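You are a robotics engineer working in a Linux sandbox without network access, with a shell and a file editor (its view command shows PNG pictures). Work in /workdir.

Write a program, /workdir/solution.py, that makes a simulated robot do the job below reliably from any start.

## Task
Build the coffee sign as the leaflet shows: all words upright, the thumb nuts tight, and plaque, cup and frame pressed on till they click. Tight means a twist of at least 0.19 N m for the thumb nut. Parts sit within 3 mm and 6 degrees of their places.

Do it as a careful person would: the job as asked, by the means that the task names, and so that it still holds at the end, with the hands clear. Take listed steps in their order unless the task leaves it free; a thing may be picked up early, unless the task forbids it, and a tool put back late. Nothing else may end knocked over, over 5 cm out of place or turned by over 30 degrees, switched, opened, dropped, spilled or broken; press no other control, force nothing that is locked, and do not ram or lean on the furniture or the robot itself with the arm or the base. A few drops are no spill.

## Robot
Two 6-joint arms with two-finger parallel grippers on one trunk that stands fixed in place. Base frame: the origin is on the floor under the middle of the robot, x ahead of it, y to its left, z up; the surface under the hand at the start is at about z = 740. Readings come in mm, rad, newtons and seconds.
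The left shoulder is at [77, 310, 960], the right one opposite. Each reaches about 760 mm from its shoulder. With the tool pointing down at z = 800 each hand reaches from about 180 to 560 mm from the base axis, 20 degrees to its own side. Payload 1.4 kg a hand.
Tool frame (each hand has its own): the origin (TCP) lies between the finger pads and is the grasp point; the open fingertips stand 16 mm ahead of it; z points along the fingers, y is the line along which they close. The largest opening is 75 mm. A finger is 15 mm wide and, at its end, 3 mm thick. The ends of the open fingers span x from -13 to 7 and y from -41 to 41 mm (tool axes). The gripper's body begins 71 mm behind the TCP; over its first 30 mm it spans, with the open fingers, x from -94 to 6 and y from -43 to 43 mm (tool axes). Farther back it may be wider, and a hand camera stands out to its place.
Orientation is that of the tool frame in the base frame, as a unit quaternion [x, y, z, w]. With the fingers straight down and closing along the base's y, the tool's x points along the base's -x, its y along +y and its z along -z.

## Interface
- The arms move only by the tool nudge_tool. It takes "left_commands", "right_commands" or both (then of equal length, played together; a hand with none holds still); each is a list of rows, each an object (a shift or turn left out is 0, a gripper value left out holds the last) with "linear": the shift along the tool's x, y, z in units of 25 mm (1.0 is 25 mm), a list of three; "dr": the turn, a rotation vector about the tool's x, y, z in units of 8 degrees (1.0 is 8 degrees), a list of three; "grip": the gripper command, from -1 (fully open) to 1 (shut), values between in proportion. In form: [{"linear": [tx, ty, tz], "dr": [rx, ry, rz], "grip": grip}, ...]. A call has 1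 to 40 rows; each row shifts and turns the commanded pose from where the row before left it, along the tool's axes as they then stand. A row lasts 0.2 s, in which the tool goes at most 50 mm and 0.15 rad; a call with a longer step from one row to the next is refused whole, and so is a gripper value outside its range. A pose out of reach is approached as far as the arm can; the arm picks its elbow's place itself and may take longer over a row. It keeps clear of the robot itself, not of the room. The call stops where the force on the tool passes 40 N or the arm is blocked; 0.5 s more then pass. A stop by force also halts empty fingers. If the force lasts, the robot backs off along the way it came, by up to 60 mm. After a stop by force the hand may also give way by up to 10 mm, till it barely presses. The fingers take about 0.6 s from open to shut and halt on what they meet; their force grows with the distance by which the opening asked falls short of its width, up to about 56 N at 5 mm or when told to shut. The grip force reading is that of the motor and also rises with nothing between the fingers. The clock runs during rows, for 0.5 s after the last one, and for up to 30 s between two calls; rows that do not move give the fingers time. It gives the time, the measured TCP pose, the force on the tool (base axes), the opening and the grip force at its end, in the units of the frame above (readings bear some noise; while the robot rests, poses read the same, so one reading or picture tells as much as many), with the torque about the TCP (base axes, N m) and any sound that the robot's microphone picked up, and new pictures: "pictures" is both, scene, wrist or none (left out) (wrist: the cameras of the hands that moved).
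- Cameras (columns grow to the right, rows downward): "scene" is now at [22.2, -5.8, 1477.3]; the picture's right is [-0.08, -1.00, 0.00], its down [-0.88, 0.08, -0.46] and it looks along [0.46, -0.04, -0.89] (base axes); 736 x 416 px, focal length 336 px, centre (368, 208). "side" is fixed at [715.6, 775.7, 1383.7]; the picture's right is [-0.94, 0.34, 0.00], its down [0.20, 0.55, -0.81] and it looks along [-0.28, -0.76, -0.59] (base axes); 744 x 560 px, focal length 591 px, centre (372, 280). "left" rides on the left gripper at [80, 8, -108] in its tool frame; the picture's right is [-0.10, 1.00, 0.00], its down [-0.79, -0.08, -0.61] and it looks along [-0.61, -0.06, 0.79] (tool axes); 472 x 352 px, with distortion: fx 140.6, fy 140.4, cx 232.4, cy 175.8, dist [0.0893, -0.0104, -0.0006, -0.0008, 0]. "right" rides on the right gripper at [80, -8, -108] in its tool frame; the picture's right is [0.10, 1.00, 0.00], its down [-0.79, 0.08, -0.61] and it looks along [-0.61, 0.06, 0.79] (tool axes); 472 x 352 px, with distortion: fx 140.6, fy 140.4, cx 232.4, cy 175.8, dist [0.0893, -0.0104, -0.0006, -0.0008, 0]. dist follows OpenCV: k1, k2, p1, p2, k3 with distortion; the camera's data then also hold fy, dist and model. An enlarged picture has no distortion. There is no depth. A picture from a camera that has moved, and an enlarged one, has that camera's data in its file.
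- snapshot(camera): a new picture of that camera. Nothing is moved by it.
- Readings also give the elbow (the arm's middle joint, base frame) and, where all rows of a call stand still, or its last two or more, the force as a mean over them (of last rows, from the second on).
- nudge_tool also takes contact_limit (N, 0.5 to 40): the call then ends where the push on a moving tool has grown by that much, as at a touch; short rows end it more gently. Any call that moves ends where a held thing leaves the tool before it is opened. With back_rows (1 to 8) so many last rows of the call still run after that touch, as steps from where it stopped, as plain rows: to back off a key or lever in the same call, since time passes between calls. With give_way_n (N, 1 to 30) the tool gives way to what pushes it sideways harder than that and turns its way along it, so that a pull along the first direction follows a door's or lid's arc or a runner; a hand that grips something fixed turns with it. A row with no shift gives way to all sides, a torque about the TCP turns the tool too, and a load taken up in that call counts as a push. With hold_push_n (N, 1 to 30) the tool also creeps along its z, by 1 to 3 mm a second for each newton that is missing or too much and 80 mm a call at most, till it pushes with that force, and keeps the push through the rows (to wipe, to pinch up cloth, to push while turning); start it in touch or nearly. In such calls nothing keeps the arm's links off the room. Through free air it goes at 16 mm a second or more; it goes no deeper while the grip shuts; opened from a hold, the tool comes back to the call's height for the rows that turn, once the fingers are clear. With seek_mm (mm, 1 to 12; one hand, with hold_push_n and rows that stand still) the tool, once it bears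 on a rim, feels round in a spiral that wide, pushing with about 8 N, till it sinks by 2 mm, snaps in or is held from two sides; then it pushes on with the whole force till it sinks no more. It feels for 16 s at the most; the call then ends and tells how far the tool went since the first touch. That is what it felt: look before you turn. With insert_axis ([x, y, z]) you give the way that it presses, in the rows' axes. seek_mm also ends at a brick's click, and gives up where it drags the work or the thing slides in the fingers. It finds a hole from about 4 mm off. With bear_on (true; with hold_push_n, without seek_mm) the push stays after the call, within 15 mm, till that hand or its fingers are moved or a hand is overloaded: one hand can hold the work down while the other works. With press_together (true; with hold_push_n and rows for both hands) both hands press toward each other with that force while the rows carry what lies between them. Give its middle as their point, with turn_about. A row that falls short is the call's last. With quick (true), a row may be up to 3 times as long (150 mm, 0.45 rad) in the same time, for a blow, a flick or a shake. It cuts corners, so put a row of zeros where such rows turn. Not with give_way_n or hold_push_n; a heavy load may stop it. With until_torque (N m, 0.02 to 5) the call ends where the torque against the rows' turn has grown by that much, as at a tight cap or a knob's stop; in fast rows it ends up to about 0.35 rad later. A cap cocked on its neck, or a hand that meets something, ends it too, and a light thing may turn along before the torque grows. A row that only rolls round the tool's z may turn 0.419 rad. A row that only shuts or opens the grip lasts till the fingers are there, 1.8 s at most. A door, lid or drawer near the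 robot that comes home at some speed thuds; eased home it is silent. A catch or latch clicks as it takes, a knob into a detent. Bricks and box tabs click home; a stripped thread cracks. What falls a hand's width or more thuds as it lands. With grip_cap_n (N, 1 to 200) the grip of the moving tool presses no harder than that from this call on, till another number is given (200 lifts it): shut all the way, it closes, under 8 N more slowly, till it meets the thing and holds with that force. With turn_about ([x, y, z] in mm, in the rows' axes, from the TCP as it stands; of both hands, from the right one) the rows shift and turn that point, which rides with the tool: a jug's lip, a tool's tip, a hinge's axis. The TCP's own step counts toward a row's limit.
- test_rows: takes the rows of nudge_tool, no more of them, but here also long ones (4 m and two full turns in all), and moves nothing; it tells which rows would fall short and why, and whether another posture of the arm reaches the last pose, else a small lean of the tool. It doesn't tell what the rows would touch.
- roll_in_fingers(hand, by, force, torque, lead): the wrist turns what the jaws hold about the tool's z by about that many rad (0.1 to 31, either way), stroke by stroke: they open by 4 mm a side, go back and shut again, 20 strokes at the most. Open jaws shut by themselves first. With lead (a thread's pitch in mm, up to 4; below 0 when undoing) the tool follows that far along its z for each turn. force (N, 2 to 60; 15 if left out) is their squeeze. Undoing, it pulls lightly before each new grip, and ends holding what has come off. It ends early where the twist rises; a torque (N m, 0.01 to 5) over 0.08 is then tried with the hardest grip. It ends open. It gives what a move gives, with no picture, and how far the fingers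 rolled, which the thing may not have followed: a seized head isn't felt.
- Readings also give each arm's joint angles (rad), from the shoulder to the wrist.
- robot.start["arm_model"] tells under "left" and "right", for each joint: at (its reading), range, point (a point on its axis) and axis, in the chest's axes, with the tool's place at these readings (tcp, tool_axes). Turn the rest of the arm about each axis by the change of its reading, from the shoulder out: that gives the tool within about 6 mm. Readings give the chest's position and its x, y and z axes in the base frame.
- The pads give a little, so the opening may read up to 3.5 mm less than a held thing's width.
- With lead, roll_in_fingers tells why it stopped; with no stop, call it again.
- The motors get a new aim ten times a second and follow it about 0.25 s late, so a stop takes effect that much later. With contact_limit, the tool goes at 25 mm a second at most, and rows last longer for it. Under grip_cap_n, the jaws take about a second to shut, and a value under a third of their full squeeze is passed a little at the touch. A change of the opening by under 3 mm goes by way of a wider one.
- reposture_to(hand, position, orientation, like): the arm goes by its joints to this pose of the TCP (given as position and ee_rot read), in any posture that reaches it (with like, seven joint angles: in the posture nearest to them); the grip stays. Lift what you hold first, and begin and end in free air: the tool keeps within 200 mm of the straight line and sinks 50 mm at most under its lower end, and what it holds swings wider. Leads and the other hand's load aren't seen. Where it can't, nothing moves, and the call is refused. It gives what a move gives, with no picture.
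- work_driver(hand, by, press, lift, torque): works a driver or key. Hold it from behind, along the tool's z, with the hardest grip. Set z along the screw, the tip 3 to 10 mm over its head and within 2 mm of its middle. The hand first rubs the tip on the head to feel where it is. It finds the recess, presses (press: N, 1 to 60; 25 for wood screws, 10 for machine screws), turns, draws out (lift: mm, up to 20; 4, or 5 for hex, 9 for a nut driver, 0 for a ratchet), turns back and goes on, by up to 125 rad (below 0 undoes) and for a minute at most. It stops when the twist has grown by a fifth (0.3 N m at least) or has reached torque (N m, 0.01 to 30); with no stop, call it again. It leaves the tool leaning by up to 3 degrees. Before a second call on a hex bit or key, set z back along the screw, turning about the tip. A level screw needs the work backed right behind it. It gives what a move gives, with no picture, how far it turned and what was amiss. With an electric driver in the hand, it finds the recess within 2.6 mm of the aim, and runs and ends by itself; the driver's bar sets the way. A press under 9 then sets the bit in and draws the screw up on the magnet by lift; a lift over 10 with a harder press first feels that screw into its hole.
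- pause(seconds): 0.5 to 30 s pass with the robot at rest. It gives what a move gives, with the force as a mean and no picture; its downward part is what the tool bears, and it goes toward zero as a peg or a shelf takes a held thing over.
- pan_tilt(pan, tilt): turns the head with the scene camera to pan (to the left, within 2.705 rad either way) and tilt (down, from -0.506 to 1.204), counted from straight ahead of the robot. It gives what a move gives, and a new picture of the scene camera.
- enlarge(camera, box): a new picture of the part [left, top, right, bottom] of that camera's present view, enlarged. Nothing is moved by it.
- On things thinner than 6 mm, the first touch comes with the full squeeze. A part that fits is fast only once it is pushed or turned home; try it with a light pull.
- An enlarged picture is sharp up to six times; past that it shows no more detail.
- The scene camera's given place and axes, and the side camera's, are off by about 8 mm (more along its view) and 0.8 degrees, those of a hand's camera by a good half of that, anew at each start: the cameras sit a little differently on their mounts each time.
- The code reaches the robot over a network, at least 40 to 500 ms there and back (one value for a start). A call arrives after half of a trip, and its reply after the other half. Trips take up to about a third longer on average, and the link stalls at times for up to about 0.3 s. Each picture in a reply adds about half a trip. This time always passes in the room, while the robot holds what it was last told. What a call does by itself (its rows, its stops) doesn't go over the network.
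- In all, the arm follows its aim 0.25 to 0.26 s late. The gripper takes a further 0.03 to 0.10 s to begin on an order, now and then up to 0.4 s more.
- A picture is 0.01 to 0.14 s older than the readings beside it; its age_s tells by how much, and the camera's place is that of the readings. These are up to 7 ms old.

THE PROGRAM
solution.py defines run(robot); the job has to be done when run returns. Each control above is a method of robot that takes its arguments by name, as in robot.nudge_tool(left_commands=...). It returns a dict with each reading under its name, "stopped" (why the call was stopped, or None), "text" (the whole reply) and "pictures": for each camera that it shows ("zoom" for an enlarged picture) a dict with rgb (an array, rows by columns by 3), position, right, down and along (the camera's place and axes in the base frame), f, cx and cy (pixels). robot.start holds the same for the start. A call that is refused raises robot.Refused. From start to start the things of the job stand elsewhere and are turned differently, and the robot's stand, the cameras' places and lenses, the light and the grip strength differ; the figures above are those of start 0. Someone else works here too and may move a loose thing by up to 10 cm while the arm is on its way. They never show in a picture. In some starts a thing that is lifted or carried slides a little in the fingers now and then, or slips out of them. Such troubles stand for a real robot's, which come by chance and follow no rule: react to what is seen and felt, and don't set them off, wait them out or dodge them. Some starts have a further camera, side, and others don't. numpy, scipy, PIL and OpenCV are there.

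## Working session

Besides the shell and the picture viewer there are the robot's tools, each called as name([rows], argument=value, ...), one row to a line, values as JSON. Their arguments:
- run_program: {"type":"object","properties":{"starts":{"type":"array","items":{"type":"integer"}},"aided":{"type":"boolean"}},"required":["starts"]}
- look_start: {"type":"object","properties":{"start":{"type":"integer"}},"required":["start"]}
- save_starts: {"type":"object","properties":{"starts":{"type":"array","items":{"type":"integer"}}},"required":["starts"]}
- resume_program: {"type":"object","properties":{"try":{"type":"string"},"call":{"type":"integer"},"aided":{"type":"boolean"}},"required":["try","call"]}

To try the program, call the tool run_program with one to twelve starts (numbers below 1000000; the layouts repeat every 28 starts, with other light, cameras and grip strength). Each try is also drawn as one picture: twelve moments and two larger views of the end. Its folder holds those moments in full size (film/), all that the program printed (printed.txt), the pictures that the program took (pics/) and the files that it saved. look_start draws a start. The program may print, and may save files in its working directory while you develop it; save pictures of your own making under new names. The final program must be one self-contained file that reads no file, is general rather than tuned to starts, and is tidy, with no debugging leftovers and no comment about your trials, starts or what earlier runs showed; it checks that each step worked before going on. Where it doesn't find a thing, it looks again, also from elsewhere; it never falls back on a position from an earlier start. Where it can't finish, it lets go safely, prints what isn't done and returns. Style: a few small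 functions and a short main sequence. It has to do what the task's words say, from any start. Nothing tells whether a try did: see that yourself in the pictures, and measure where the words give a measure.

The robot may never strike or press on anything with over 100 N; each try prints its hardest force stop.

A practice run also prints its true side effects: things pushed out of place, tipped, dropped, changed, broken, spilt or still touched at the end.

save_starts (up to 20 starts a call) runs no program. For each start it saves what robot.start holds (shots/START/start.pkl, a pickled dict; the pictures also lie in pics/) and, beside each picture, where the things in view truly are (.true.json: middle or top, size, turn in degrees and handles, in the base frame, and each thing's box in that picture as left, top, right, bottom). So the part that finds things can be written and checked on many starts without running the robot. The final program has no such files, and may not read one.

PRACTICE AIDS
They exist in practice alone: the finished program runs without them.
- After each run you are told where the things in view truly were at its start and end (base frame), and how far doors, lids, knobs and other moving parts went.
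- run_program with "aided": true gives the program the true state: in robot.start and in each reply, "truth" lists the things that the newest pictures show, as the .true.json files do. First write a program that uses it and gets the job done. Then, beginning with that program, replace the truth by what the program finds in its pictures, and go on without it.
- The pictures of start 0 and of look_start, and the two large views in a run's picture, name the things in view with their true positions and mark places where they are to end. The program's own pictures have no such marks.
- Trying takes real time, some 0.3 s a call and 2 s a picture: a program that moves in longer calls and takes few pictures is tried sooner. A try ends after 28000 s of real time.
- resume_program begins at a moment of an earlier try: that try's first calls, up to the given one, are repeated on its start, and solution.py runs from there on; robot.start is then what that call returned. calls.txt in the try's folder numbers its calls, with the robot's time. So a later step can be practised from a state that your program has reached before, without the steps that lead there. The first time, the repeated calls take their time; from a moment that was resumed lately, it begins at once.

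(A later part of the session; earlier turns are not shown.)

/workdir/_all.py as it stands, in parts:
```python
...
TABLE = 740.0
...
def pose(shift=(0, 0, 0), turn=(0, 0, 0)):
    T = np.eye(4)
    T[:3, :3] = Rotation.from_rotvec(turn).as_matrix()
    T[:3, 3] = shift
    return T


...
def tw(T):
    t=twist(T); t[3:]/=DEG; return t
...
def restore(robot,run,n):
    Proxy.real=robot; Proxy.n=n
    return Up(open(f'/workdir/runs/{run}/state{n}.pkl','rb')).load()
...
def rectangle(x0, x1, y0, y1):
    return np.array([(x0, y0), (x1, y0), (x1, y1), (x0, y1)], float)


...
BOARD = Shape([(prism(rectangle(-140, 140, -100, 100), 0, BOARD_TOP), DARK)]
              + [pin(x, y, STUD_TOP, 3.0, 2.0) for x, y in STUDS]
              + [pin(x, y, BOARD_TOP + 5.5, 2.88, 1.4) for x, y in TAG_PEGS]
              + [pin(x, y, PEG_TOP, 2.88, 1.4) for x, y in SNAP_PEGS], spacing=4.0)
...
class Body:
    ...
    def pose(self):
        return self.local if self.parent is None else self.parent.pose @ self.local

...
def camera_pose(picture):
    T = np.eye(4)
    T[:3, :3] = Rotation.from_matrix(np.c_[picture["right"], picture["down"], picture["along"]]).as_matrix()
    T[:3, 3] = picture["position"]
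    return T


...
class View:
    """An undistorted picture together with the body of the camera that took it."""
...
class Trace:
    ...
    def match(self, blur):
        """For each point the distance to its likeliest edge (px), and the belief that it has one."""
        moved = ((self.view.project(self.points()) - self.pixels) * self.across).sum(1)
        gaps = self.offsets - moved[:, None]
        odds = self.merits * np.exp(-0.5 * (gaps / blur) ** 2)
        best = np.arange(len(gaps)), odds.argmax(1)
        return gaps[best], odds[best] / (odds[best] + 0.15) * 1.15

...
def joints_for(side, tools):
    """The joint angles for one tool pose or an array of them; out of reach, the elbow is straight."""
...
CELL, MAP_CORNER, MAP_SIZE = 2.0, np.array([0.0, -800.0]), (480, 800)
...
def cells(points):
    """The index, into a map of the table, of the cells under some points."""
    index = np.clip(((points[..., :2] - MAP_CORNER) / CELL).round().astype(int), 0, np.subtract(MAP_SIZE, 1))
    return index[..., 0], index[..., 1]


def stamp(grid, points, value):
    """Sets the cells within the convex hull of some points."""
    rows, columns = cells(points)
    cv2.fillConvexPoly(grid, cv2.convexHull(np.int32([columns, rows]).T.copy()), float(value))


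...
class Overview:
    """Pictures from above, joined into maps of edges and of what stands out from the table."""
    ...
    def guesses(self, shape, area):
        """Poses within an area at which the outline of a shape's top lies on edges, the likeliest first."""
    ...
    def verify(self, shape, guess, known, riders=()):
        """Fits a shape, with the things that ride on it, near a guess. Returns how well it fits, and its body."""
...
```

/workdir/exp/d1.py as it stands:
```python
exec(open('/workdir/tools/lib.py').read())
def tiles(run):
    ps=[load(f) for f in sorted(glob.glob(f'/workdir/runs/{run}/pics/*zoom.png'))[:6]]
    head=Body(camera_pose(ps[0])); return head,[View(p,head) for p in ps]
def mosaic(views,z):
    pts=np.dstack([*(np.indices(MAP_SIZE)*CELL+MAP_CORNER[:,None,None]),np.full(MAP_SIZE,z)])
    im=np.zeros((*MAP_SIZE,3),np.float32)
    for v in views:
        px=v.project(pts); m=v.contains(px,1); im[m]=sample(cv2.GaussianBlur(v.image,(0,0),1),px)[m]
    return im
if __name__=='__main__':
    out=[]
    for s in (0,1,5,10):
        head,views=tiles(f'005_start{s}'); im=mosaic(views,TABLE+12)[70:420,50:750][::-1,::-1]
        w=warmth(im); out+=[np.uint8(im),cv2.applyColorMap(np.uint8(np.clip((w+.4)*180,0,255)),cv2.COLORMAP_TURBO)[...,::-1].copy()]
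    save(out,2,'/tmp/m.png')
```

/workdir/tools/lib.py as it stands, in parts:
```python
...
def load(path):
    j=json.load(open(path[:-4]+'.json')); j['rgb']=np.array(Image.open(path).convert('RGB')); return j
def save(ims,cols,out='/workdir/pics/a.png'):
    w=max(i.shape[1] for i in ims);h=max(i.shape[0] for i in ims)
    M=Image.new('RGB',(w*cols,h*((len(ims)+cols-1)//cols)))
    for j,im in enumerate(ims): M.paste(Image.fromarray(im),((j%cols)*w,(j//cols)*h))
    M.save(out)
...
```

run_program(starts=[56,57,66,67,68,75,83,73])

```text
start 56: the program ran to its end; ended at 864 s after 432 calls; force stops 0; side effects: none; picture: runs/026_start56/film.png
truly, at the start (base frame, mm): sign board middle [504.0, -41.0, 758.0], turned -84.0 degrees; letter tag middle [472.0, 178.0, 745.0], turned 100.0 degrees; letter tag middle [477.0, 365.0, 745.0], turned -151.0 degrees; letter tag middle [508.0, 260.0, 745.0], turned -89.0 degrees; long frame rail middle [471.0, -235.0, 747.0], turned 2.0 degrees; short frame rail middle [437.0, -382.0, 747.0], turned -93.0 degrees; long frame rail middle [476.0, -451.0, 747.0], turned -177.0 degrees; short frame rail middle [589.0, -343.0, 747.0], turned -90.0 degrees; word plaque middle [314.0, 98.0, 747.0], turned 99.0 degrees; cup ornament middle [301.0, -159.0, 747.0], turned -76.0 degrees; thumb nut middle [373.0, 140.0, 747.0], turned -177.0 degrees; thumb nut middle [394.0, 359.0, 747.0], turned 174.0 degrees; thumb nut middle [714.0, 333.0, 747.0], turned -5.0 degrees; partition wall middle [381.0, -543.0, 783.0], turned -90.0 degrees; end wall middle [436.0, -543.0, 787.0], turned -90.0 degrees
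truly, at the end (base frame, mm): sign board middle [473.0, -37.0, 758.0], turned -85.0 degrees; letter tag middle [484.0, 41.0, 759.0], turned -85.0 degrees; letter tag middle [491.0, -36.0, 759.0], turned -85.0 degrees; letter tag middle [499.0, -113.0, 759.0], turned -85.0 degrees; long frame rail middle [471.0, -235.0, 747.0], turned 2.0 degrees; short frame rail middle [437.0, -382.0, 747.0], turned -93.0 degrees; long frame rail middle [476.0, -451.0, 747.0], turned -177.0 degrees; short frame rail middle [589.0, -343.0, 747.0], turned -90.0 degrees; word plaque middle [393.0, 251.0, 747.0], turned -113.0 degrees; cup ornament middle [301.0, -159.0, 747.0], turned -76.0 degrees; thumb nut middle [373.0, 140.0, 747.0], turned -177.0 degrees; thumb nut middle [513.0, 129.0, 747.0], turned 133.0 degrees; thumb nut middle [714.0, 333.0, 747.0], turned -5.0 degrees; partition wall middle [381.0, -543.0, 783.0], turned -90.0 degrees; end wall middle [436.0, -543.0, 787.0], turned -90.0 degrees; porch railing middle [381.0, -657.0, 767.0], turned -90.0 degrees
Mishap: the CO nut slipped out of the fingers.
Mishap: the board was not found.
Mishap: the board was not found.
Mishap: the board was not found.
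Mishap: the board was not found.
Not done: CO nut, FF nut, EE nut, cup, plaque, upper rail, lower rail, left rail, right rail.

start 57: the program ran to its end; ended at 2880 s after 1184 calls; force stops 0; side effects: none; picture: runs/026_start57/film.png
truly, at the start (base frame, mm): sign board middle [479.0, -144.0, 758.0], turned 97.0 degrees; letter tag middle [371.0, 227.0, 745.0], turned 50.0 degrees; letter tag middle [660.0, 227.0, 745.0], turned 99.0 degrees; letter tag middle [497.0, 78.0, 745.0], turned -92.0 degrees; long frame rail middle [459.0, -329.0, 747.0], turned 4.0 degrees; short frame rail middle [477.0, -477.0, 747.0], turned -83.0 degrees; long frame rail middle [469.0, -388.0, 747.0], turned 0.0 degrees; short frame rail middle [393.0, -434.0, 747.0], turned 89.0 degrees; word plaque middle [321.0, -125.0, 747.0], turned -90.0 degrees; cup ornament middle [286.0, -382.0, 747.0], turned -94.0 degrees; thumb nut middle [604.0, 107.0, 747.0], turned 112.0 degrees; thumb nut middle [267.0, -70.0, 747.0], turned -60.0 degrees; thumb nut middle [367.0, 89.0, 747.0], turned -81.0 degrees; partition wall middle [381.0, -643.0, 783.0], turned -90.0 degrees
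truly, at the end (base frame, mm): sign board middle [459.0, -145.0, 758.0], turned 99.0 degrees; letter tag middle [453.0, -225.0, 759.0], turned 99.0 degrees; letter tag middle [440.0, -148.0, 759.0], turned 99.0 degrees; letter tag middle [427.0, -71.0, 759.0], turned 99.0 degrees; long frame rail middle [367.0, -160.0, 761.0], turned -81.0 degrees; short frame rail middle [437.0, -14.0, 761.0], turned -81.0 degrees; long frame rail middle [550.0, -130.0, 761.0], turned -81.0 degrees; short frame rail middle [480.0, -275.0, 761.0], turned 99.0 degrees; word plaque middle [525.0, -166.0, 761.0], turned 99.0 degrees; cup ornament middle [507.0, -55.0, 761.0], turned 99.0 degrees; thumb nut middle [402.0, -154.0, 772.0], turned 42.0 degrees; thumb nut middle [415.0, -231.0, 772.0], turned 176.0 degrees; thumb nut middle [390.0, -77.0, 772.0], turned 45.0 degrees; partition wall middle [381.0, -643.0, 783.0], turned -90.0 degrees; end wall middle [436.0, -643.0, 787.0], turned -90.0 degrees; porch railing middle [381.0, -757.0, 767.0], turned -90.0 degrees
The sign is built.

start 66: the program ran to its end; ended at 748 s after 340 calls; force stops 0; side effects: none; picture: runs/026_start66/film.png
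truly, at the start (base frame, mm): sign board middle [557.0, 72.0, 758.0], turned -93.0 degrees; letter tag middle [554.0, 268.0, 745.0], turned -95.0 degrees; letter tag middle [704.0, 435.0, 745.0], turned 156.0 degrees; letter tag middle [550.0, 358.0, 745.0], turned -106.0 degrees; long frame rail middle [535.0, -114.0, 747.0], turned 8.0 degrees; short frame rail middle [334.0, -52.0, 747.0], turned -17.0 degrees; long frame rail middle [503.0, -189.0, 747.0], turned 6.0 degrees; short frame rail middle [535.0, -340.0, 747.0], turned 99.0 degrees; word plaque middle [410.0, 264.0, 747.0], turned 178.0 degrees; cup ornament middle [470.0, -243.0, 747.0], turned -179.0 degrees; thumb nut middle [341.0, 488.0, 747.0], turned -24.0 degrees; thumb nut middle [366.0, 94.0, 747.0], turned -68.0 degrees; thumb nut middle [417.0, 336.0, 747.0], turned 23.0 degrees; partition wall middle [431.0, -443.0, 783.0], turned -90.0 degrees; end wall middle [486.0, -443.0, 787.0], turned -90.0 degrees
truly, at the end (base frame, mm): sign board middle [474.0, 67.0, 758.0], turned -96.0 degrees; letter tag middle [501.0, 142.0, 759.0], turned -97.0 degrees; letter tag middle [742.0, 441.0, 745.0], turned 159.0 degrees; letter tag middle [453.0, 324.0, 745.0], turned -113.0 degrees; long frame rail middle [535.0, -114.0, 747.0], turned 8.0 degrees; short frame rail middle [430.0, 402.0, 747.0], turned 113.0 degrees; long frame rail middle [503.0, -189.0, 747.0], turned 6.0 degrees; short frame rail middle [535.0, -340.0, 747.0], turned 99.0 degrees; word plaque middle [410.0, 264.0, 747.0], turned 178.0 degrees; cup ornament middle [470.0, -243.0, 747.0], turned -179.0 degrees; thumb nut middle [341.0, 488.0, 747.0], turned -24.0 degrees; thumb nut middle [429.0, 450.0, 747.0], turned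 -87.0 degrees; thumb nut middle [386.0, 336.0, 747.0], turned -6.0 degrees; partition wall middle [431.0, -443.0, 783.0], turned -90.0 degrees; porch railing middle [431.0, -557.0, 767.0], turned -90.0 degrees; model bed middle [381.0, -675.0, 758.0], turned -95.0 degrees
Mishap: the FF tag cannot be held as its seat needs.
Mishap: no hand can get at the FF tag.
Mishap: no hand can get at the FF tag.
Mishap: no hand can get at the FF tag.
Mishap: no hand can get at the FF tag.
Not done: FF tag, EE tag, CO nut, FF nut, EE nut, cup, plaque, upper rail, lower rail, left rail, right rail.

start 67: the program ran to its end; ended at 2605 s after 1201 calls; force stops 0; side effects: none; picture: runs/026_start67/film.png
truly, at the start (base frame, mm): sign board middle [471.0, 19.0, 758.0], turned -82.0 degrees; letter tag middle [439.0, 272.0, 745.0], turned -91.0 degrees; letter tag middle [308.0, 379.0, 745.0], turned -57.0 degrees; letter tag middle [638.0, 302.0, 745.0], turned 72.0 degrees; long frame rail middle [436.0, -214.0, 747.0], turned -6.0 degrees; short frame rail middle [435.0, -277.0, 747.0], turned -82.0 degrees; long frame rail middle [421.0, -354.0, 747.0], turned -6.0 degrees; short frame rail middle [257.0, -224.0, 747.0], turned 5.0 degrees; word plaque middle [305.0, -49.0, 747.0], turned -83.0 degrees; cup ornament middle [285.0, 118.0, 747.0], turned 101.0 degrees; thumb nut middle [287.0, 181.0, 747.0], turned -144.0 degrees; thumb nut middle [574.0, 219.0, 747.0], turned -105.0 degrees; thumb nut middle [286.0, 271.0, 747.0], turned 97.0 degrees; leaflet middle [712.0, -41.0, 873.0], turned -90.0 degrees
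truly, at the end (base frame, mm): sign board middle [477.0, 21.0, 758.0], turned -85.0 degrees; letter tag middle [490.0, 100.0, 759.0], turned -85.0 degrees; letter tag middle [496.0, 22.0, 759.0], turned -85.0 degrees; letter tag middle [502.0, -55.0, 759.0], turned -84.0 degrees; long frame rail middle [570.0, 29.0, 761.0], turned 95.0 degrees; short frame rail middle [489.0, -111.0, 761.0], turned -85.0 degrees; long frame rail middle [385.0, 13.0, 761.0], turned 95.0 degrees; short frame rail middle [466.0, 153.0, 761.0], turned 95.0 degrees; word plaque middle [413.0, 48.0, 761.0], turned -85.0 degrees; cup ornament middle [422.0, -65.0, 761.0], turned -85.0 degrees; thumb nut middle [541.0, -52.0, 772.0], turned 158.0 degrees; thumb nut middle [534.0, 26.0, 772.0], turned 162.0 degrees; thumb nut middle [527.0, 104.0, 772.0], turned -169.0 degrees; partition wall middle [331.0, -493.0, 783.0], turned -90.0 degrees; porch railing middle [331.0, -607.0, 767.0], turned -90.0 degrees; end wall middle [386.0, -493.0, 787.0], turned -90.0 degrees
Mishap: row 1 steps farther than a row can; nothing moved.
Mishap: row 1 steps farther than a row can; nothing moved.
The sign is built.

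start 68: the program ran to its end; ended at 1163 s after 543 calls; force stops 0; side effects: none; picture: runs/026_start68/film.png
truly, at the start (base frame, mm): sign board middle [528.0, -32.0, 758.0], turned -78.0 degrees; letter tag middle [558.0, 188.0, 745.0], turned -68.0 degrees; letter tag middle [601.0, 348.0, 745.0], turned -179.0 degrees; letter tag middle [417.0, 323.0, 745.0], turned 19.0 degrees; long frame rail middle [588.0, -403.0, 747.0], turned -177.0 degrees; short frame rail middle [419.0, -295.0, 747.0], turned -83.0 degrees; long frame rail middle [479.0, -244.0, 747.0], turned 0.0 degrees; short frame rail middle [623.0, -324.0, 747.0], turned -104.0 degrees; word plaque middle [349.0, 74.0, 747.0], turned 107.0 degrees; cup ornament middle [323.0, 174.0, 747.0], turned 167.0 degrees; thumb nut middle [407.0, 234.0, 747.0], turned 177.0 degrees; thumb nut middle [478.0, 443.0, 747.0], turned 43.0 degrees; thumb nut middle [416.0, 179.0, 747.0], turned 18.0 degrees; partition wall middle [431.0, -493.0, 783.0], turned -90.0 degrees; end wall middle [486.0, -493.0, 787.0], turned -90.0 degrees; porch railing middle [431.0, -607.0, 767.0], turned -90.0 degrees
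truly, at the end (base frame, mm): sign board middle [485.0, -27.0, 758.0], turned -84.0 degrees; letter tag middle [496.0, 52.0, 759.0], turned -84.0 degrees; letter tag middle [504.0, -26.0, 759.0], turned -84.0 degrees; letter tag middle [513.0, -103.0, 759.0], turned -84.0 degrees; long frame rail middle [588.0, -403.0, 747.0], turned -177.0 degrees; short frame rail middle [419.0, -295.0, 747.0], turned -83.0 degrees; long frame rail middle [479.0, -244.0, 747.0], turned 0.0 degrees; short frame rail middle [623.0, -324.0, 747.0], turned -104.0 degrees; word plaque middle [371.0, 191.0, 747.0], turned 90.0 degrees; cup ornament middle [306.0, 172.0, 747.0], turned 177.0 degrees; thumb nut middle [534.0, 56.0, 773.0], turned -15.0 degrees; thumb nut middle [478.0, 443.0, 747.0], turned 43.0 degrees; thumb nut middle [416.0, 179.0, 747.0], turned 18.0 degrees; partition wall middle [431.0, -493.0, 783.0], turned -90.0 degrees; porch railing middle [431.0, -607.0, 767.0], turned -90.0 degrees; end wall middle [486.0, -493.0, 787.0], turned -90.0 degrees
Mishap: the CO tag is not where it should be.
Mishap: row 2 steps farther than a row can; nothing moved.
Mishap: the board was not found.
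Mishap: the board was not found.
Mishap: the board was not found.
Mishap: the board was not found.
Not done: CO nut, FF nut, EE nut, cup, plaque, upper rail, lower rail, left rail, right rail.

start 75: the program ran to its end; ended at 704 s after 368 calls; force stops 0; side effects: none; picture: runs/026_start75/film.png
truly, at the start (base frame, mm): sign board middle [556.0, 50.0, 758.0], turned -94.0 degrees; letter tag middle [565.0, 257.0, 745.0], turned 93.0 degrees; letter tag middle [534.0, 408.0, 745.0], turned -55.0 degrees; letter tag middle [654.0, 366.0, 745.0], turned 162.0 degrees; long frame rail middle [515.0, -131.0, 747.0], turned 2.0 degrees; short frame rail middle [423.0, -232.0, 747.0], turned -91.0 degrees; long frame rail middle [550.0, -187.0, 747.0], turned -5.0 degrees; short frame rail middle [524.0, -293.0, 747.0], turned 78.0 degrees; word plaque middle [367.0, 216.0, 747.0], turned -126.0 degrees; cup ornament middle [395.0, 2.0, 747.0], turned 119.0 degrees; thumb nut middle [436.0, 394.0, 747.0], turned 1.0 degrees; thumb nut middle [452.0, 247.0, 747.0], turned -46.0 degrees; thumb nut middle [632.0, 463.0, 747.0], turned -100.0 degrees; partition wall middle [431.0, -443.0, 783.0], turned -90.0 degrees; end wall middle [486.0, -443.0, 787.0], turned -90.0 degrees
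truly, at the end (base frame, mm): sign board middle [481.0, 44.0, 758.0], turned -98.0 degrees; letter tag middle [511.0, 118.0, 759.0], turned -99.0 degrees; letter tag middle [499.0, 41.0, 759.0], turned -99.0 degrees; letter tag middle [636.0, 364.0, 745.0], turned 160.0 degrees; long frame rail middle [515.0, -131.0, 747.0], turned 2.0 degrees; short frame rail middle [423.0, -232.0, 747.0], turned -91.0 degrees; long frame rail middle [550.0, -187.0, 747.0], turned -5.0 degrees; short frame rail middle [524.0, -293.0, 747.0], turned 78.0 degrees; word plaque middle [393.0, 292.0, 747.0], turned 68.0 degrees; cup ornament middle [459.0, 327.0, 747.0], turned 89.0 degrees; thumb nut middle [436.0, 394.0, 747.0], turned 1.0 degrees; thumb nut middle [452.0, 247.0, 747.0], turned -46.0 degrees; thumb nut middle [632.0, 463.0, 747.0], turned -100.0 degrees; partition wall middle [431.0, -443.0, 783.0], turned -90.0 degrees; porch railing middle [431.0, -557.0, 767.0], turned -90.0 degrees; model bed middle [381.0, -675.0, 758.0], turned -95.0 degrees
Mishap: the board was not found.
Mishap: the EE tag was not found.
Mishap: the board was not found.
Mishap: the board was not found.
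Mishap: the board was not found.
Mishap: the board was not found.
Not done: EE tag, CO nut, FF nut, EE nut, cup, plaque, upper rail, lower rail, left rail, right rail.

start 83: the program ran to its end; ended at 2688 s after 1203 calls; force stops 0; side effects: none; picture: runs/026_start83/film.png
truly, at the start (base frame, mm): sign board middle [482.0, 57.0, 758.0], turned 89.0 degrees; letter tag middle [379.0, 265.0, 745.0], turned -98.0 degrees; letter tag middle [550.0, 482.0, 745.0], turned -86.0 degrees; letter tag middle [569.0, 352.0, 745.0], turned -106.0 degrees; long frame rail middle [383.0, -118.0, 747.0], turned 0.0 degrees; short frame rail middle [293.0, -14.0, 747.0], turned 133.0 degrees; long frame rail middle [420.0, -204.0, 747.0], turned 4.0 degrees; short frame rail middle [507.0, -258.0, 747.0], turned -84.0 degrees; word plaque middle [277.0, 143.0, 747.0], turned -88.0 degrees; cup ornament middle [293.0, -309.0, 747.0], turned 127.0 degrees; thumb nut middle [342.0, 179.0, 747.0], turned 49.0 degrees; thumb nut middle [365.0, 406.0, 747.0], turned 160.0 degrees; thumb nut middle [294.0, 462.0, 747.0], turned 154.0 degrees; partition wall middle [331.0, -443.0, 783.0], turned -90.0 degrees
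truly, at the end (base frame, mm): sign board middle [466.0, 43.0, 758.0], turned 77.0 degrees; letter tag middle [430.0, -29.0, 759.0], turned 77.0 degrees; letter tag middle [447.0, 47.0, 759.0], turned 77.0 degrees; letter tag middle [465.0, 123.0, 759.0], turned 77.0 degrees; long frame rail middle [556.0, 22.0, 761.0], turned 77.0 degrees; short frame rail middle [496.0, 172.0, 761.0], turned -103.0 degrees; long frame rail middle [376.0, 64.0, 761.0], turned 77.0 degrees; short frame rail middle [436.0, -86.0, 761.0], turned -103.0 degrees; word plaque middle [519.0, -2.0, 761.0], turned 77.0 degrees; cup ornament middle [545.0, 108.0, 761.0], turned 77.0 degrees; thumb nut middle [410.0, 56.0, 772.0], turned -158.0 degrees; thumb nut middle [393.0, -20.0, 772.0], turned 54.0 degrees; thumb nut middle [428.0, 132.0, 772.0], turned -6.0 degrees; partition wall middle [331.0, -443.0, 783.0], turned -90.0 degrees; porch railing middle [331.0, -557.0, 767.0], turned -90.0 degrees; end wall middle [386.0, -443.0, 787.0], turned -90.0 degrees
The sign is built.

start 73: the program ran to its end; ended at 687 s after 399 calls; force stops 0; side effects: none; picture: runs/026_start73/film.png
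truly, at the start (base frame, mm): sign board middle [548.0, -87.0, 758.0], turned -97.0 degrees; letter tag middle [545.0, 111.0, 745.0], turned -86.0 degrees; letter tag middle [693.0, 278.0, 745.0], turned 128.0 degrees; letter tag middle [543.0, 231.0, 745.0], turned -109.0 degrees; long frame rail middle [488.0, -272.0, 747.0], turned -1.0 degrees; short frame rail middle [412.0, -401.0, 747.0], turned 79.0 degrees; long frame rail middle [524.0, -330.0, 747.0], turned 0.0 degrees; short frame rail middle [708.0, -440.0, 747.0], turned 84.0 degrees; word plaque middle [360.0, 198.0, 747.0], turned -107.0 degrees; cup ornament middle [363.0, -135.0, 747.0], turned -88.0 degrees; thumb nut middle [372.0, 303.0, 747.0], turned -20.0 degrees; thumb nut middle [387.0, -52.0, 747.0], turned 118.0 degrees; thumb nut middle [433.0, 118.0, 747.0], turned 29.0 degrees
truly, at the end (base frame, mm): sign board middle [471.0, -83.0, 758.0], turned -95.0 degrees; letter tag middle [497.0, -7.0, 759.0], turned -95.0 degrees; letter tag middle [490.0, -85.0, 759.0], turned -95.0 degrees; letter tag middle [483.0, -162.0, 759.0], turned -95.0 degrees; long frame rail middle [488.0, -272.0, 747.0], turned -1.0 degrees; short frame rail middle [412.0, -401.0, 747.0], turned 79.0 degrees; long frame rail middle [524.0, -330.0, 747.0], turned 0.0 degrees; short frame rail middle [708.0, -440.0, 747.0], turned 84.0 degrees; word plaque middle [360.0, 198.0, 747.0], turned -107.0 degrees; cup ornament middle [351.0, -327.0, 747.0], turned -91.0 degrees; thumb nut middle [535.0, -10.0, 777.0], turned -34.0 degrees; thumb nut middle [543.0, -388.0, 747.0], turned 101.0 degrees; thumb nut middle [433.0, 118.0, 747.0], turned 29.0 degrees; partition wall middle [431.0, -593.0, 783.0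], turned -90.0 degrees; end wall middle [486.0, -593.0, 787.0], turned -90.0 degrees; porch railing middle [431.0, -707.0, 767.0], turned -90.0 degrees
Mishap: row 1 steps farther than a row can; nothing moved.
Mishap: the board was not found.
Mishap: the board was not found.
Mishap: the board was not found.
Mishap: the board was not found.
Not done: CO nut, FF nut, EE nut, cup, plaque, upper rail, lower rail, left rail, right rail.
```

```bash
cd /workdir; awk 'NR%6==1' /tmp/mon.txt | tr '\n' ';'; echo; for r in 57 67 83; do grep checkpoint runs/026_start$r/log.txt | tail -1; done; for r in 67 68 73; do echo == $r; tools/lg 026_start$r "in hand" | grep -B7 "MISHAP row" | cut -c1-150; done
```

```text
17:00:23 311 1.30;17:06:23 1327 1.00;17:12:23 1022 1.35;17:18:23 751 0.15;17:24:23 734 0.11;17:30:24 711 0.20;17:36:24 723 0.25;17:42:24 363 0.06;
== checkpoint 1174  2441 s
== checkpoint 1175  2118 s
== checkpoint 1179  2165 s
== 67
 nut 28.98 [478.64 24.64 -85.57]
 gripped 24.6 [2.8 1. 2.4]
 turned [0.24 -0.38 0.03] [-7. -5.3 0.3] []
 look right #94 [-0.1 -0.05 -0.05 0.01 0.03 0.02] board:0.86 EE nut:0.89
 nut 28.63 [478.95 24.63 -85.39]
 gripped 24.4 [-6.1 -2.3 0.9]
 turned [0.27 -0.29 0.07] [-6.7 -7. 0. ] []
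MISHAP row 1 steps farther than a row can; nothing moved
--
 nut 26.96 [478.95 24.79 -85.1 ]
 gripped 24.7 [3.4 1.9 1.1]
 turned [0.17 0.15 0.03] [-5. -6.6 0.1] []
 look right #101 [1.19 0.39 0.73 -0.05 0.02 -0.13] board:0.85 EE nut:0.89
 nut 26.59 [478.91 25.2 -85.07]
 gripped 24.4 [1.5 1. 3.5]
 turned [0.27 -0.36 0.07] [-6.4 -6.2 1.3] []
MISHAP row 1 steps farther than a row can; nothing moved
== 68
 turned [-0.22 -0.22 0.03] [-1.5 1.8 -0.1] []
 look left #72 [-0.59 -0.14 -0.2 0.13 -0.03 0.05] board:0.90 CO nut:0.85
 nut 27.32 [482.88 -29.85 -83.6 ]
 gripped 23.8 [-1.2 0.9 1.3]
 turned [-0.07 -0.25 0.09] [-3. 2.7 -3.5] []
 look left #73 [-0.32 0.28 0.23 0.24 0.21 -0.03] board:0.85 CO nut:0.83
 nut 25.89 [484.62 -27.74 -83.79]
MISHAP row 2 steps farther than a row can; nothing moved
== 73
 nut 31.29 [467.1 -77.32 -94.2 ]
 gripped 24.0 [-7.3 -1.9 0.3]
 turned [0.29 -0.14 0.09] [-6.2 -5.7 3.7] []
 look right #54 [-0.21 -0.21 -0.55 -0.04 -0.02 0.05] board:0.76 CO nut:0.76
 nut 31.09 [467.78 -78.03 -94.19]
 gripped 24.7 [4.7 1.6 4. ]
 turned [0.57 -0.14 0.06] [-8.4 -5.9 5.9] []
MISHAP row 1 steps farther than a row can; nothing moved
```

```bash
cd /workdir && cat > exp/d7.py <<'EOF'
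# offline: board finder on the last survey's tiles, with the last state
__name__='x'; exec(open('/workdir/exp/d1.py').read())
def last_state(run): 
    n=max(int(f.split('state')[1][:-4]) for f in glob.glob(f'/workdir/runs/{run}/state*.pkl')); return restore(None,run,n)
def surveys(run):
    fs=sorted(glob.glob(f'/workdir/runs/{run}/pics/*.png'),key=lambda f:int(os.path.basename(f).split('_')[0]))
    return [fs[k+1:k+7] for k,f in enumerate(fs) if 'scene' in f and '/000_' not in f and len(fs[k+1:k+7])==6]
def go(run,k):
    b=last_state(run); ps=[load(f) for f in surveys(run)[k]]; b.head.parent.local=camera_pose(ps[0]); views=[View(p,b.head) for p in ps]
    ov=Overview(views); area = np.zeros(MAP_SIZE, np.uint8); stamp(area, rectangle(160, 840, -660, 660), 1); area=(area>0)&(b.fixtures<TABLE+20)
    riders=[p for p in b.parts if p.parent is b.board]
    print(run,len(surveys(run)),'old',tw(b.board.pose)[[0,1,5]],round(ov.verify(BOARD,b.board.pose,[],riders)[0],2),'area',area[cells(b.board.pose[:,3])],[tw(g)[[0,1,5]].round() for g in ov.guesses(BOARD,area)[:4]])
    return b,views,ov
if sys.argv[0].endswith('d7.py'):
    out=[]
    for run in sys.argv[1:]:
        b,views,ov=go(run,-3); im=mosaic(views,TABLE+12); im[...,0]+=(b.fixtures-TABLE)/2+40*(b.fixtures>TABLE); im[...,1]+=30*b.tabletop
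        out.append(np.uint8(np.clip(im,0,255))[50:440,40:760][::-1,::-1].copy())
    save(out,2,'/tmp/m.png')
EOF
OMP_NUM_THREADS=1 python3 exp/d7.py 026_start56 026_start68 026_start75 026_start73
```

```text
026_start56 17 old [480.52 -31.8  -84.6 ] 0.89 area True [array([484., -68.,  95.]), array([478.,  -6.,  96.]), array([478., -20.,  95.]), array([484., -82.,  95.])]
026_start68 19 old [484.62 -27.74 -83.79] 0.92 area True [array([482., -16.,  96.]), array([ 430., -334.,  179.]), array([492., -92.,  96.]), array([472., -32.,  96.])]
026_start75 23 old [472.33  39.23 -98.19] 0.87 area True [array([474.,  52.,  82.]), array([466., -24.,  82.]), array([466.,  10.,  86.]), array([586.,  -8.,   5.])]
026_start73 17 old [467.78 -78.03 -94.19] 0.89 area True [array([ 464., -116.,   85.]), array([ 464., -104.,   88.]), array([468., -68.,  85.]), array([ 572., -142.,    5.])]
```

```bash
cd /workdir && tools/lg 026_start68 "in hand" find head mount " look" | sed -n '1,200p' | cut -c1-110 | awk '/^ nut/{printf "%s | ", $0; next} /gripped/{printf "g%s ", $2; next} {print}'
```

```text
 tags [[0.0, -0.78, 1.11], [0.0, 0.82, 1.13], [0.0, -0.61, 1.5]]
 ink [5.09191, 5.5825644]
reach CO tag left [556.98 187.49 -67.62] [-0. -20.93] -10.0
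g54.7 put CO tag [512. 256. -22.5]
 pushed 9.0 0.5 [0.4 -0.2 4.5] [-1.32 -0.16 -7.77]
reach plaque left [347.45 73.16 107.56] [-1. 0.] 0.0
g23.2 put plaque [368. 192. 90.]
 pushed 9.0 1.0 [0.6 -0.4 7.9] [0.33 -0.61 -7.33]
reach board right [527.12 -32.95 -77.45] [13.97 -61.74] 0.0
g5.7  tags [[0.0, -0.75, 1.14], [0.0, 0.82, 1.13], [0.0, -0.61, 1.5]]
 ink [5.093636, 5.5822253]
fetch CO tag 0.0 0.48 0.64
reach CO tag left [511.67 257.25 -22.54] [-0. -0.93] -10.0
 poor #22 [0.01]
MISHAP the CO tag is not where it should be
 tags [[0.0, -0.88, 1.09], [0.0, 0.82, 1.13], [0.0, -0.61, 1.5]]
 ink [5.0944314, 5.5825763]
fetch CO tag 2.82 0.48 8.71
 stopover 3.69
reach CO tag left [577.75 194.87 -22.23] [0. -3.27] 12.0
g54.8 put CO tag [528. 240. 180.]
 pushed 9.0 0.6 [-0.8 0. 2.6] [0.35 0.26 -7.71]
fetch CO tag 0.0 0.48 0.64
reach CO tag left [529.1 241.83 179.72] [-0. -0.93] -10.0
g54.8  miss [-0.8 2.15 0.08 0.03 -0.01 0.14]
 miss [0.47 0.22 -0.5 0.16 -0.12 0.07]
 pushed 9.0 1.5 [-1.7 1.2 0. ] [-0.15 0.59 -9.63]
 depth [-0.01 -0.25 16.49 0.15 -0.05 0.04] 16.64
 pushed 22.56 0.0 [-3.5 2.6 10.4] [-0.25 0.59 -18.13]
 depth [0.07 -0.34 0.65 0.09 -0.1 -0.16] 0.76
fetch FF tag 1000.0 1.87 1001.87
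reach FF tag left [600.62 348.41 -178.65] [2.73 0.73] -20.0
 poor #35 [0.65]
 drag [570.62 348.41] [-4.2 0.2 6.5] [597.94 347.74 766.1 ]
 dragged [6.2 1.1 4.4] [590.03 349.07 766.43]
 tags [[0.0, -0.61, 1.5], [0.0, 0.84, 1.14]]
 ink [5.0939918, 5.582338]
fetch FF tag 6.37 1.87 1001.87
 stopover 13.96
reach FF tag left [583.57 347.57 179.91] [0. -34.95] 22.0
g55.1 put FF tag [512. 352. 0.]
 pushed 9.0 1.1 [-4.2 -0.6 6.2] [-0.18 0.16 -5.5 ]
fetch FF tag 0.0 1.87 4.96
reach FF tag left [511.81 354.32 0.34] [-0. -22.82] -20.0
g54.8  miss [-3.22 0.42 -1.39 -0.44 1.24 0.61]
 miss [0.33 0.02 -0.28 0.34 -0.98 -0.39]
 pushed 9.0 -0.3 [0.5 -0.9 1.2] [-1.26 -0.35 -8.51]
 depth [-0.22 -0.64 18.14 0.29 -1.2 -0.35] 18.88
 pushed 22.56 1.2 [3.3 -2.9 10.6] [-1.16 -0.75 -18.11]
 depth [0.04 -0.13 0.79 0.52 -1.11 -0.39] 1.6
fetch EE tag 0.0 0.48 1000.48
 stopover 13.93
reach EE tag left [414.68 322.92 18.78] [0. 1.] 0.0
g55.2 put EE tag [496. 176. -45.]
 pushed 9.0 0.2 [-5.2 0.6 0.4] [-0.24 0.22 -7.88]
fetch EE tag 0.0 0.48 12.01
 stopover 8.87
reach EE tag right [496.49 177.27 -44.59] [-0. -25.82] -37.0
g54.8  miss [-1.6 -0.57 -0.9 -0.17 -0.38 0.1 ]
 miss [-0.41 -0.13 -0.13 0.11 0.1 -0.15]
 pushed 9.0 0.7 [-0.6 -0.3 1.2] [-0.53 0.04 -8.46]
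 depth [-0.21 -0.42 17.44 0.23 0.04 -0.23] 17.66
 pushed 22.56 1.2 [-7.4 -2.3 14.4] [0.47 -0.06 -18.06]
 depth [0.21 0.82 0.68 0.47 -0.27 -0.48] 1.18
fetch CO nut 0.0 1.92 2.56
reach CO nut left [405.39 233.23 26.27] [-2.73 -0.73] -20.0
g24.5  miss [1.16 -0.64 -0.06 -0.2 -0.23 0. ]
 miss [-0.17 0.31 0.34 -0.1 0.17 -0.13]
 pushed 15.0 1.2 [0.9 0. 11. ] [-0.46 0.13 -10.58]
 depth [-0.36 0.35 0.19 -0.11 -0.68 -0.4 ] 0.34
tighten CO nut left 210.0 -10.0
 nut 32.02 [473.81 -33.72 -79.04] | g24.7  turned [-0.34 -0.18 0.02] [-5.9 4.8 -0.2] []
 nut 31.33 [474.56 -33.35 -79.84] | g24.3  turned [-0.1 0.04 0.08] [4.6 0.3 -1. ] []
 nut 30.69 [476.17 -32.52 -80.51] | g23.9  turned [-0.31 -0.33 0.06] [-7.5 6.4 0.6] []
 nut 30.12 [476.84 -32.13 -81.12] | g24.2  turned [0.38 0.63 0.03] [9.1 -3.7 0.4] []
 nut 29.55 [478.75 -31.22 -81.52] | g24.5  turned [-0.01 0.07 0.07] [5.8 -2.7 0.6] []
 nut 28.99 [480.52 -30.4 -82.55] | g24.6  turned [-0.22 -0.24 0.04] [-1.7 3.2 -1.7] []
 nut 28.42 [482.36 -30.08 -83.53] | g24.6  turned [-0.05 0.13 0.1 ] [3.4 0.1 0.5] []
 nut 27.84 [483.17 -29.54 -83.55] | g24.3  turned [-0.22 -0.22 0.03] [-1.5 1.8 -0.1] []
 nut 27.32 [482.88 -29.85 -83.6 ] | g23.8  turned [-0.07 -0.25 0.09] [-3. 2.7 -3.5] []
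 nut 25.89 [484.62 -27.74 -83.79] | MISHAP row 2 steps farther than a row can; nothing moved
MISHAP the board was not found
MISHAP the board was not found
MISHAP the board was not found
MISHAP the board was not found
```

```bash
cd /workdir && grep -A1 "MISHAP row" runs/026_start68/log.txt; n=$(grep -A1 "MISHAP row" runs/026_start68/log.txt | tail -1 | awk '{print $3}'); sed -n "$((n-22)),$((n+4))p" runs/026_start68/calls.txt | tr '\n' ';'; cat > /tmp/t.py <<EOF
exec(open('/workdir/tools/lib.py').read())
b=restore(None,'026_start68',$n); a=b.arms[0]
print(tw(a.read),tw(a.aim),joints_for(1,a.read),joints_for(1,a.aim)); print(a.reply['text'])
p=pickle.load(open('/workdir/shots/0/start.pkl','rb')); print([j['range'] for j in p['arm_model']['left']['joints']] if 'joints' in p['arm_model']['left'] else p['arm_model']['left'])
EOF
python3 /tmp/t.py
```

```text
MISHAP row 2 steps farther than a row can; nothing moved
== checkpoint 434  807 s
412 958.7 s nudge_tool;413 965.0 s nudge_tool;414 965.4 s enlarge;415 968.9 s nudge_tool;416 972.0 s nudge_tool;417 973.2 s nudge_tool;418 982.3 s nudge_tool;419 983.6 s nudge_tool;420 989.9 s nudge_tool;421 990.2 s enlarge;422 991.7 s nudge_tool;423 994.8 s nudge_tool;424 997.9 s nudge_tool;425 1001.0 s nudge_tool;426 1004.0 s nudge_tool;427 1007.1 s nudge_tool;428 1010.2 s nudge_tool;429 1012.0 s nudge_tool;430 1025.8 s nudge_tool;431 1027.1 s nudge_tool;432 1029.2 s nudge_tool;433 1029.6 s enlarge;434 1033.1 s nudge_tool;435 1034.7 s nudge_tool;436 1037.8 s nudge_tool;437 1045.6 s nudge_tool;438 1046.9 s pan_tilt;[530.1   49.3  789.7  118.33 124.54 -10.  ] [ 528.75   53.18  788.92 -115.16  127.97   10.79] [-0.51  1.39 -1.25 -0.24 -0.15 -1.  ] [-0.46  1.42 -1.32 -0.03  0.17  1.93]
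time_s: 1033.1
left_position: [530.1, 49.3, 789.7]
left_ee_rot: [0.686, 0.722, -0.058, 0.069]
left_ft_force: [2.0, -0.9, -1.0]
left_ft_torque: [0.05, 0.06, -0.01]
left_opening: 41.9
left_grasp_force: 0.1
left_joint angles: [0.513, 1.401, 0.0, 0.288, 1.346, 1.424, -1.0]
left_elbow: [301.3, 161.8, 1003.9]
right_position: [139.7, -495.5, 988.6]
right_ee_rot: [0.585, 0.811, -0.009, -0.016]
right_ft_force: [0.6, -0.2, -0.2]
right_ft_torque: [-0.01, 0.01, -0.03]
right_opening: 64.8
right_grasp_force: 0.1
right_joint angles: [-1.175, -0.049, 0.0, 1.841, 1.367, 1.604, 0.075]
right_elbow: [62.3, -308.7, 1222.6]
left joints allow a turn about the tool's z of: [1.047, 0.0]
chest position: [-0.0, 0.0, 960.0]
chest axes: [[1.0, 0.0, 0.0], [0.0, 1.0, 0.0], [0.0, 0.0, 1.0]]
head pan, tilt: [0.002, 1.03]
{'at': [-0.54995, 0.08011, 0.0, 1.60658, 1.45019, 1.57778, -0.54594], 'range': [[-2.58309, 3.01942], [-1.53589, 2.05949], [0.0, 0.0], [0.03491, 3.05433], [-1.53589, 1.53589], [0.03491, 3.10669], [-2.05949, 2.05949]], 'point': [[60.0, 300.0, -40.9], [77.1, 310.4, 0.0], [77.1, 310.4, 0.0], [95.1, 321.5, 263.2], [308.5, 452.3, 294.4], [342.4, 473.1, 220.6], [308.8, 452.8, 185.1]], 'axis': [[0.0, 0.0, -1.0], [-0.5227, 0.8525, 0.0], [0.0, 0.0, 0.0], [-0.5227, 0.8525, 0.0], [-0.5227, 0.8525, 0.0], [0.8525, 0.5226, 0.0048], [-0.0004, -0.0084, 1.0]], 'slides': [False, False, False, False, False, False, False], 'tcp': [264.8, 453.7, 54.1], 'tool_axes': [[-1.0, -0.0041, -0.0005], [-0.0041, 1.0, 0.0084], [0.0004, 0.0084, -1.0]]}
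```

```bash
cd /workdir && for r in 66 75; do echo == $r; tools/lg 026_start$r "in hand" head mount " look" ink " miss" pushed depth gripped "find [BLPSCN]" | sed -n '/fetch FF/,$p' | cut -c1-130 | head -42; done
```

```text
== 66
fetch FF tag 1000.0 0.48 1000.48
reach FF tag left [708.32 430.1 155.37] [24.69 27.79] -44.0
 drag [633.32 430.1 ] [-4. -0.2 6. ] [679.15 413.11 765.15]
 dragged [8.2 -0.1 4.7] [636.79 416.01 750.58]
 find TAG 2 [(0.97, 714.0, 431.0, 156.0), (0.93, 552.0, 354.0, -106.0)]
 tags [[0.0, 0.89, 1.28], [0.0, -0.58, 1.55]]
fetch FF tag 1000.0 0.48 1000.48
reach FF tag left [713.65 430.83 156.14] [22.89 30.89] -44.0
 drag [638.65 430.83] [-1.1 -0.5 5.6] [685.06 414.87 765.38]
 dragged [8. 0.2 7.2] [633.05 415.71 752.23]
 find TAG 2 [(0.96, 719.0, 432.0, 156.0), (0.93, 528.0, 353.0, -106.0)]
 tags [[0.0, 0.87, 1.28], [0.0, -0.57, 1.56]]
fetch FF tag 1000.0 0.48 1000.48
reach FF tag left [718.6 431.8 156.47] [22.89 30.89] -44.0
 drag [643.6 431.8] [-4.3 0.6 5.9] [689.48 413.03 765.04]
 dragged [7.6 1.1 6. ] [637.86 413.77 752.53]
 find TAG 2 [(0.95, 724.0, 433.0, 157.0), (0.94, 508.0, 352.0, -105.0)]
 tags [[0.0, 0.87, 1.29], [0.0, -0.55, 1.56]]
fetch FF tag 1000.0 0.48 1000.48
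reach FF tag left [724.01 432.7 156.88] [22.89 30.89] -44.0
 drag [640.86 398.25] [-5.4 -0.6 3.8] [698.68 414.96 765.25]
 dragged [6.4 3. 6.6] [633.19 386.17 752.86]
 find TAG 2 [(0.94, 729.0, 434.0, 157.0), (0.88, 475.0, 336.0, -104.0)]
 tags [[0.0, 0.88, 1.29], [0.0, -0.51, 1.55]]
fetch FF tag 1000.0 0.48 1000.48
reach FF tag left [728.65 433.68 157.24] [22.89 30.89] -44.0
 drag [645.5 399.24] [-2. -0.4 4.9] [702.58 415.37 765.01]
 dragged [7.2 3.3 7.2] [650.54 390.94 749.71]
 find TAG 2 [(0.94, 734.0, 435.0, 158.0), (0.89, 454.0, 321.0, -113.0)]
 tags [[0.0, 0.86, 1.28], [0.0, -0.53, 1.54]]
fetch FF tag 1000.0 0.48 1000.48
reach FF tag left [733.85 434.83 157.76] [22.89 30.89] -44.0
 drag [650.7 400.39] [-7.7 -0.6 4. ] [708.72 416.01 764.89]
 dragged [7.9 4.6 7.9] [653.92 390.59 749.54]
 find TAG 2 [(0.94, 739.0, 436.0, 158.0), (0.89, 454.0, 320.0, -113.0)]
 tags [[0.0, 0.88, 1.3], [0.0, -0.53, 1.54]]
MISHAP the FF tag cannot be held as its seat needs
 find TAG 2 [(0.94, 739.0, 436.0, 158.0), (0.89, 454.0, 320.0, -113.0)]
 tags [[0.0, 0.89, 1.29], [0.0, -0.53, 1.54]]
fetch FF tag 1000.0 0.48 1000.48
reach FF tag left [738.73 435.87 158.13] [22.89 30.89] -44.0
 drag [648.73 435.87] [-7.5 -1.4 5. ] [712.87 417.61 765.11]
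== 75
fetch FF tag 0.64 1.81 2.56
reach FF tag left [524.51 405.18 -54.75] [-0. -2.82] -20.0
fetch EE tag 1000.0 0.48 1000.48
reach EE tag left [643.97 363.6 162.13] [5.62 1.51] -37.0
 drag [598.97 363.6 ] [-5.9 -0.5 4.8] [642.79 364.09 765.72]
 dragged [4.2 0.7 5.9] [623.92 366.35 763.08]
MISHAP the EE tag was not found
MISHAP the board was not found
MISHAP the board was not found
MISHAP the board was not found
MISHAP the board was not found
```

```bash
cd /workdir && cat > tools/sum.py <<'EOF'
# one line per part from a run's log
import sys,re,glob
for run in sys.argv[1:]:
  for d in sorted(glob.glob(f'/workdir/runs/{run}')):
    print('==',d.split('/')[-1]); out=''; num=lambda l:[float(x) for x in re.findall(r'-?\d+\.?\d*(?:e-?\d+)?',l)]
    for l in open(d+'/log.txt'):
        s=l.strip(); n=num(s)
        if s.startswith('reach'):
            m=re.match(r'reach (.*) (left|right) \[',s); out+=(m[1] if m[1] not in out else '')+f' {m[2][0].upper()}{n[-1]:.0f}'
        elif s.startswith('put'): out+=' put'
        elif s.startswith('rake'): out+=' RAKE'
        elif s.startswith('miss'): out+='m'
        elif s.startswith('poor'): out+='?'
        elif s.startswith('depth'): out+=f' d{n[-1]:.1f}'
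        elif s.startswith('heard'): out+='('+s[7:]+')' if s[7:]!='snap' else '*'
        elif s.startswith('tighten'): out+=f' T{s.split()[3][0].upper()}{n[-2]:.0f}/{n[-1]:.0f}'; k=0
        elif s.startswith('nut'): k+=1; h=n[0]
        elif s.startswith('tight'): out+=f' x{k} h{h:.1f} q{max(n[1:]):.2f}'
        elif s.startswith('STOP') and 'torque' not in s: out+=' STOP:'+s[5:60]
        elif s.startswith('MISHAP'): out+=' !'+s[7:]
        elif s.startswith('== checkpoint'):
            if out: print(f'{n[0]:.0f}:',out,end=' | ')
            out=''
    print(out)
EOF
python3 tools/sum.py 026_start57 026_start67 026_start83 026_start56
```

```text
== 026_start57
76: plaque R0 putboard R0 | 137: CO tag L0 put R0mm d16.6 d1.0 | 205: FF tag L-29? put R0mm d17.8 d0.5 | 292: EE tag L-10 put R0mmmm d15.9 d0.7 | 446: CO nut R0mmmmm d0.5 TR210/0 x11 h26.5 q0.43 | 602: FF nut L-29?mmmm d0.4 TR210/12 x11 h26.8 q0.46 | 721: EE nut R0m d0.7 TL210/-10? x11 h25.8 q0.40 | 794: cup R12mmm* d1.1 R-20 | 877: plaque R0mmm* d1.0 R0 R-10 | 954: upper rail R0mmm* d1.2 L0 R0 | 1040: lower rail R0mmm* d1.0 R-20 R12 | 1106: left rail R0m* d0.5 R0 R0 | 1174: right rail R-10m* d2.0 L0 L-20 | 
== 026_start67
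87: CO tag L0mmm d15.2 d0.8 | 125: FF tag L-10mm d15.5 d1.0 | 187: EE tag L-29 put L-29mm d16.2 d0.7 | 309: CO nut L0m d-0.5 TL210/-10 x11 h26.3 q0.53 | 510: FF nut L-20mm d0.2 TL120/-37 x19 h25.0 q0.42 | 621: EE nut R-20mm d0.1 TR120/-37 !row 1 steps farther than a row can; nothing moved | 677:  TR120/-37 !row 1 steps farther than a row can; nothing moved | 744:  TR120/-37 x4 h25.2 q0.51 | 823: cup L0 put R12mm d3.0 R0* | 888: plaque L0mm* d0.3 L0 L0 | 975: upper rail R0 put L-37m* d1.3 L-20 R-29 | 1033: lower rail R-29m* d-0.4 L0 R0 | 1104: left rail L-20mmm* d0.1 L0 L0 | 1175: right rail R-10mm* d0.3 R0 R-20 | 
== 026_start83
92: EE nut L0 putleft rail R0 putboard L0 | 145: CO tag L0 put R0m d17.6 d0.9 | 209: FF tag L-10 put L0mm d17.8 d1.0 | 275: EE tag L-10 put L0mm d17.5 d1.3 | 403: CO nut L0mm d0.5 TL210/0 x11 h24.9 q0.39 | 550: FF nut L0mmmm d0.4 TL210/0 x11 h25.4 q0.44 | 687: EE nut L0m d0.4 TL180/0 x13 h25.5 q0.42 | 788: cup R-20 put L12mmmm d4.0 L-20* | 864: plaque L22mm* d2.0 R-20 L-20 | 956: upper rail R-10mmmmm* d-1.1 L0 L0 | 1022: lower rail R-37m* d0.3 R-20 L-20 | 1096: left rail R0mm* d-0.5 L0 R0 | 1179: right rail R0 put L0m* d0.5 L0 L0 | 
== 026_start56
73: plaque L0 putboard R0 | 150: CO tag L0 put L-10mmmm d17.2 d0.9 | 224: FF tag L-20mmmmm d15.5 d2.0 | 314: EE tag L0 put R-10mmmmm d16.6 d1.3 | 324: CO nut L12(thud) STOP:stopped in row 14 (left hand): the held thing left the  !the CO nut slipped out of the fingers | 348:  !the board was not found | 369:  !the board was not found | 390:  !the board was not found | 411:  !the board was not found | 
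```

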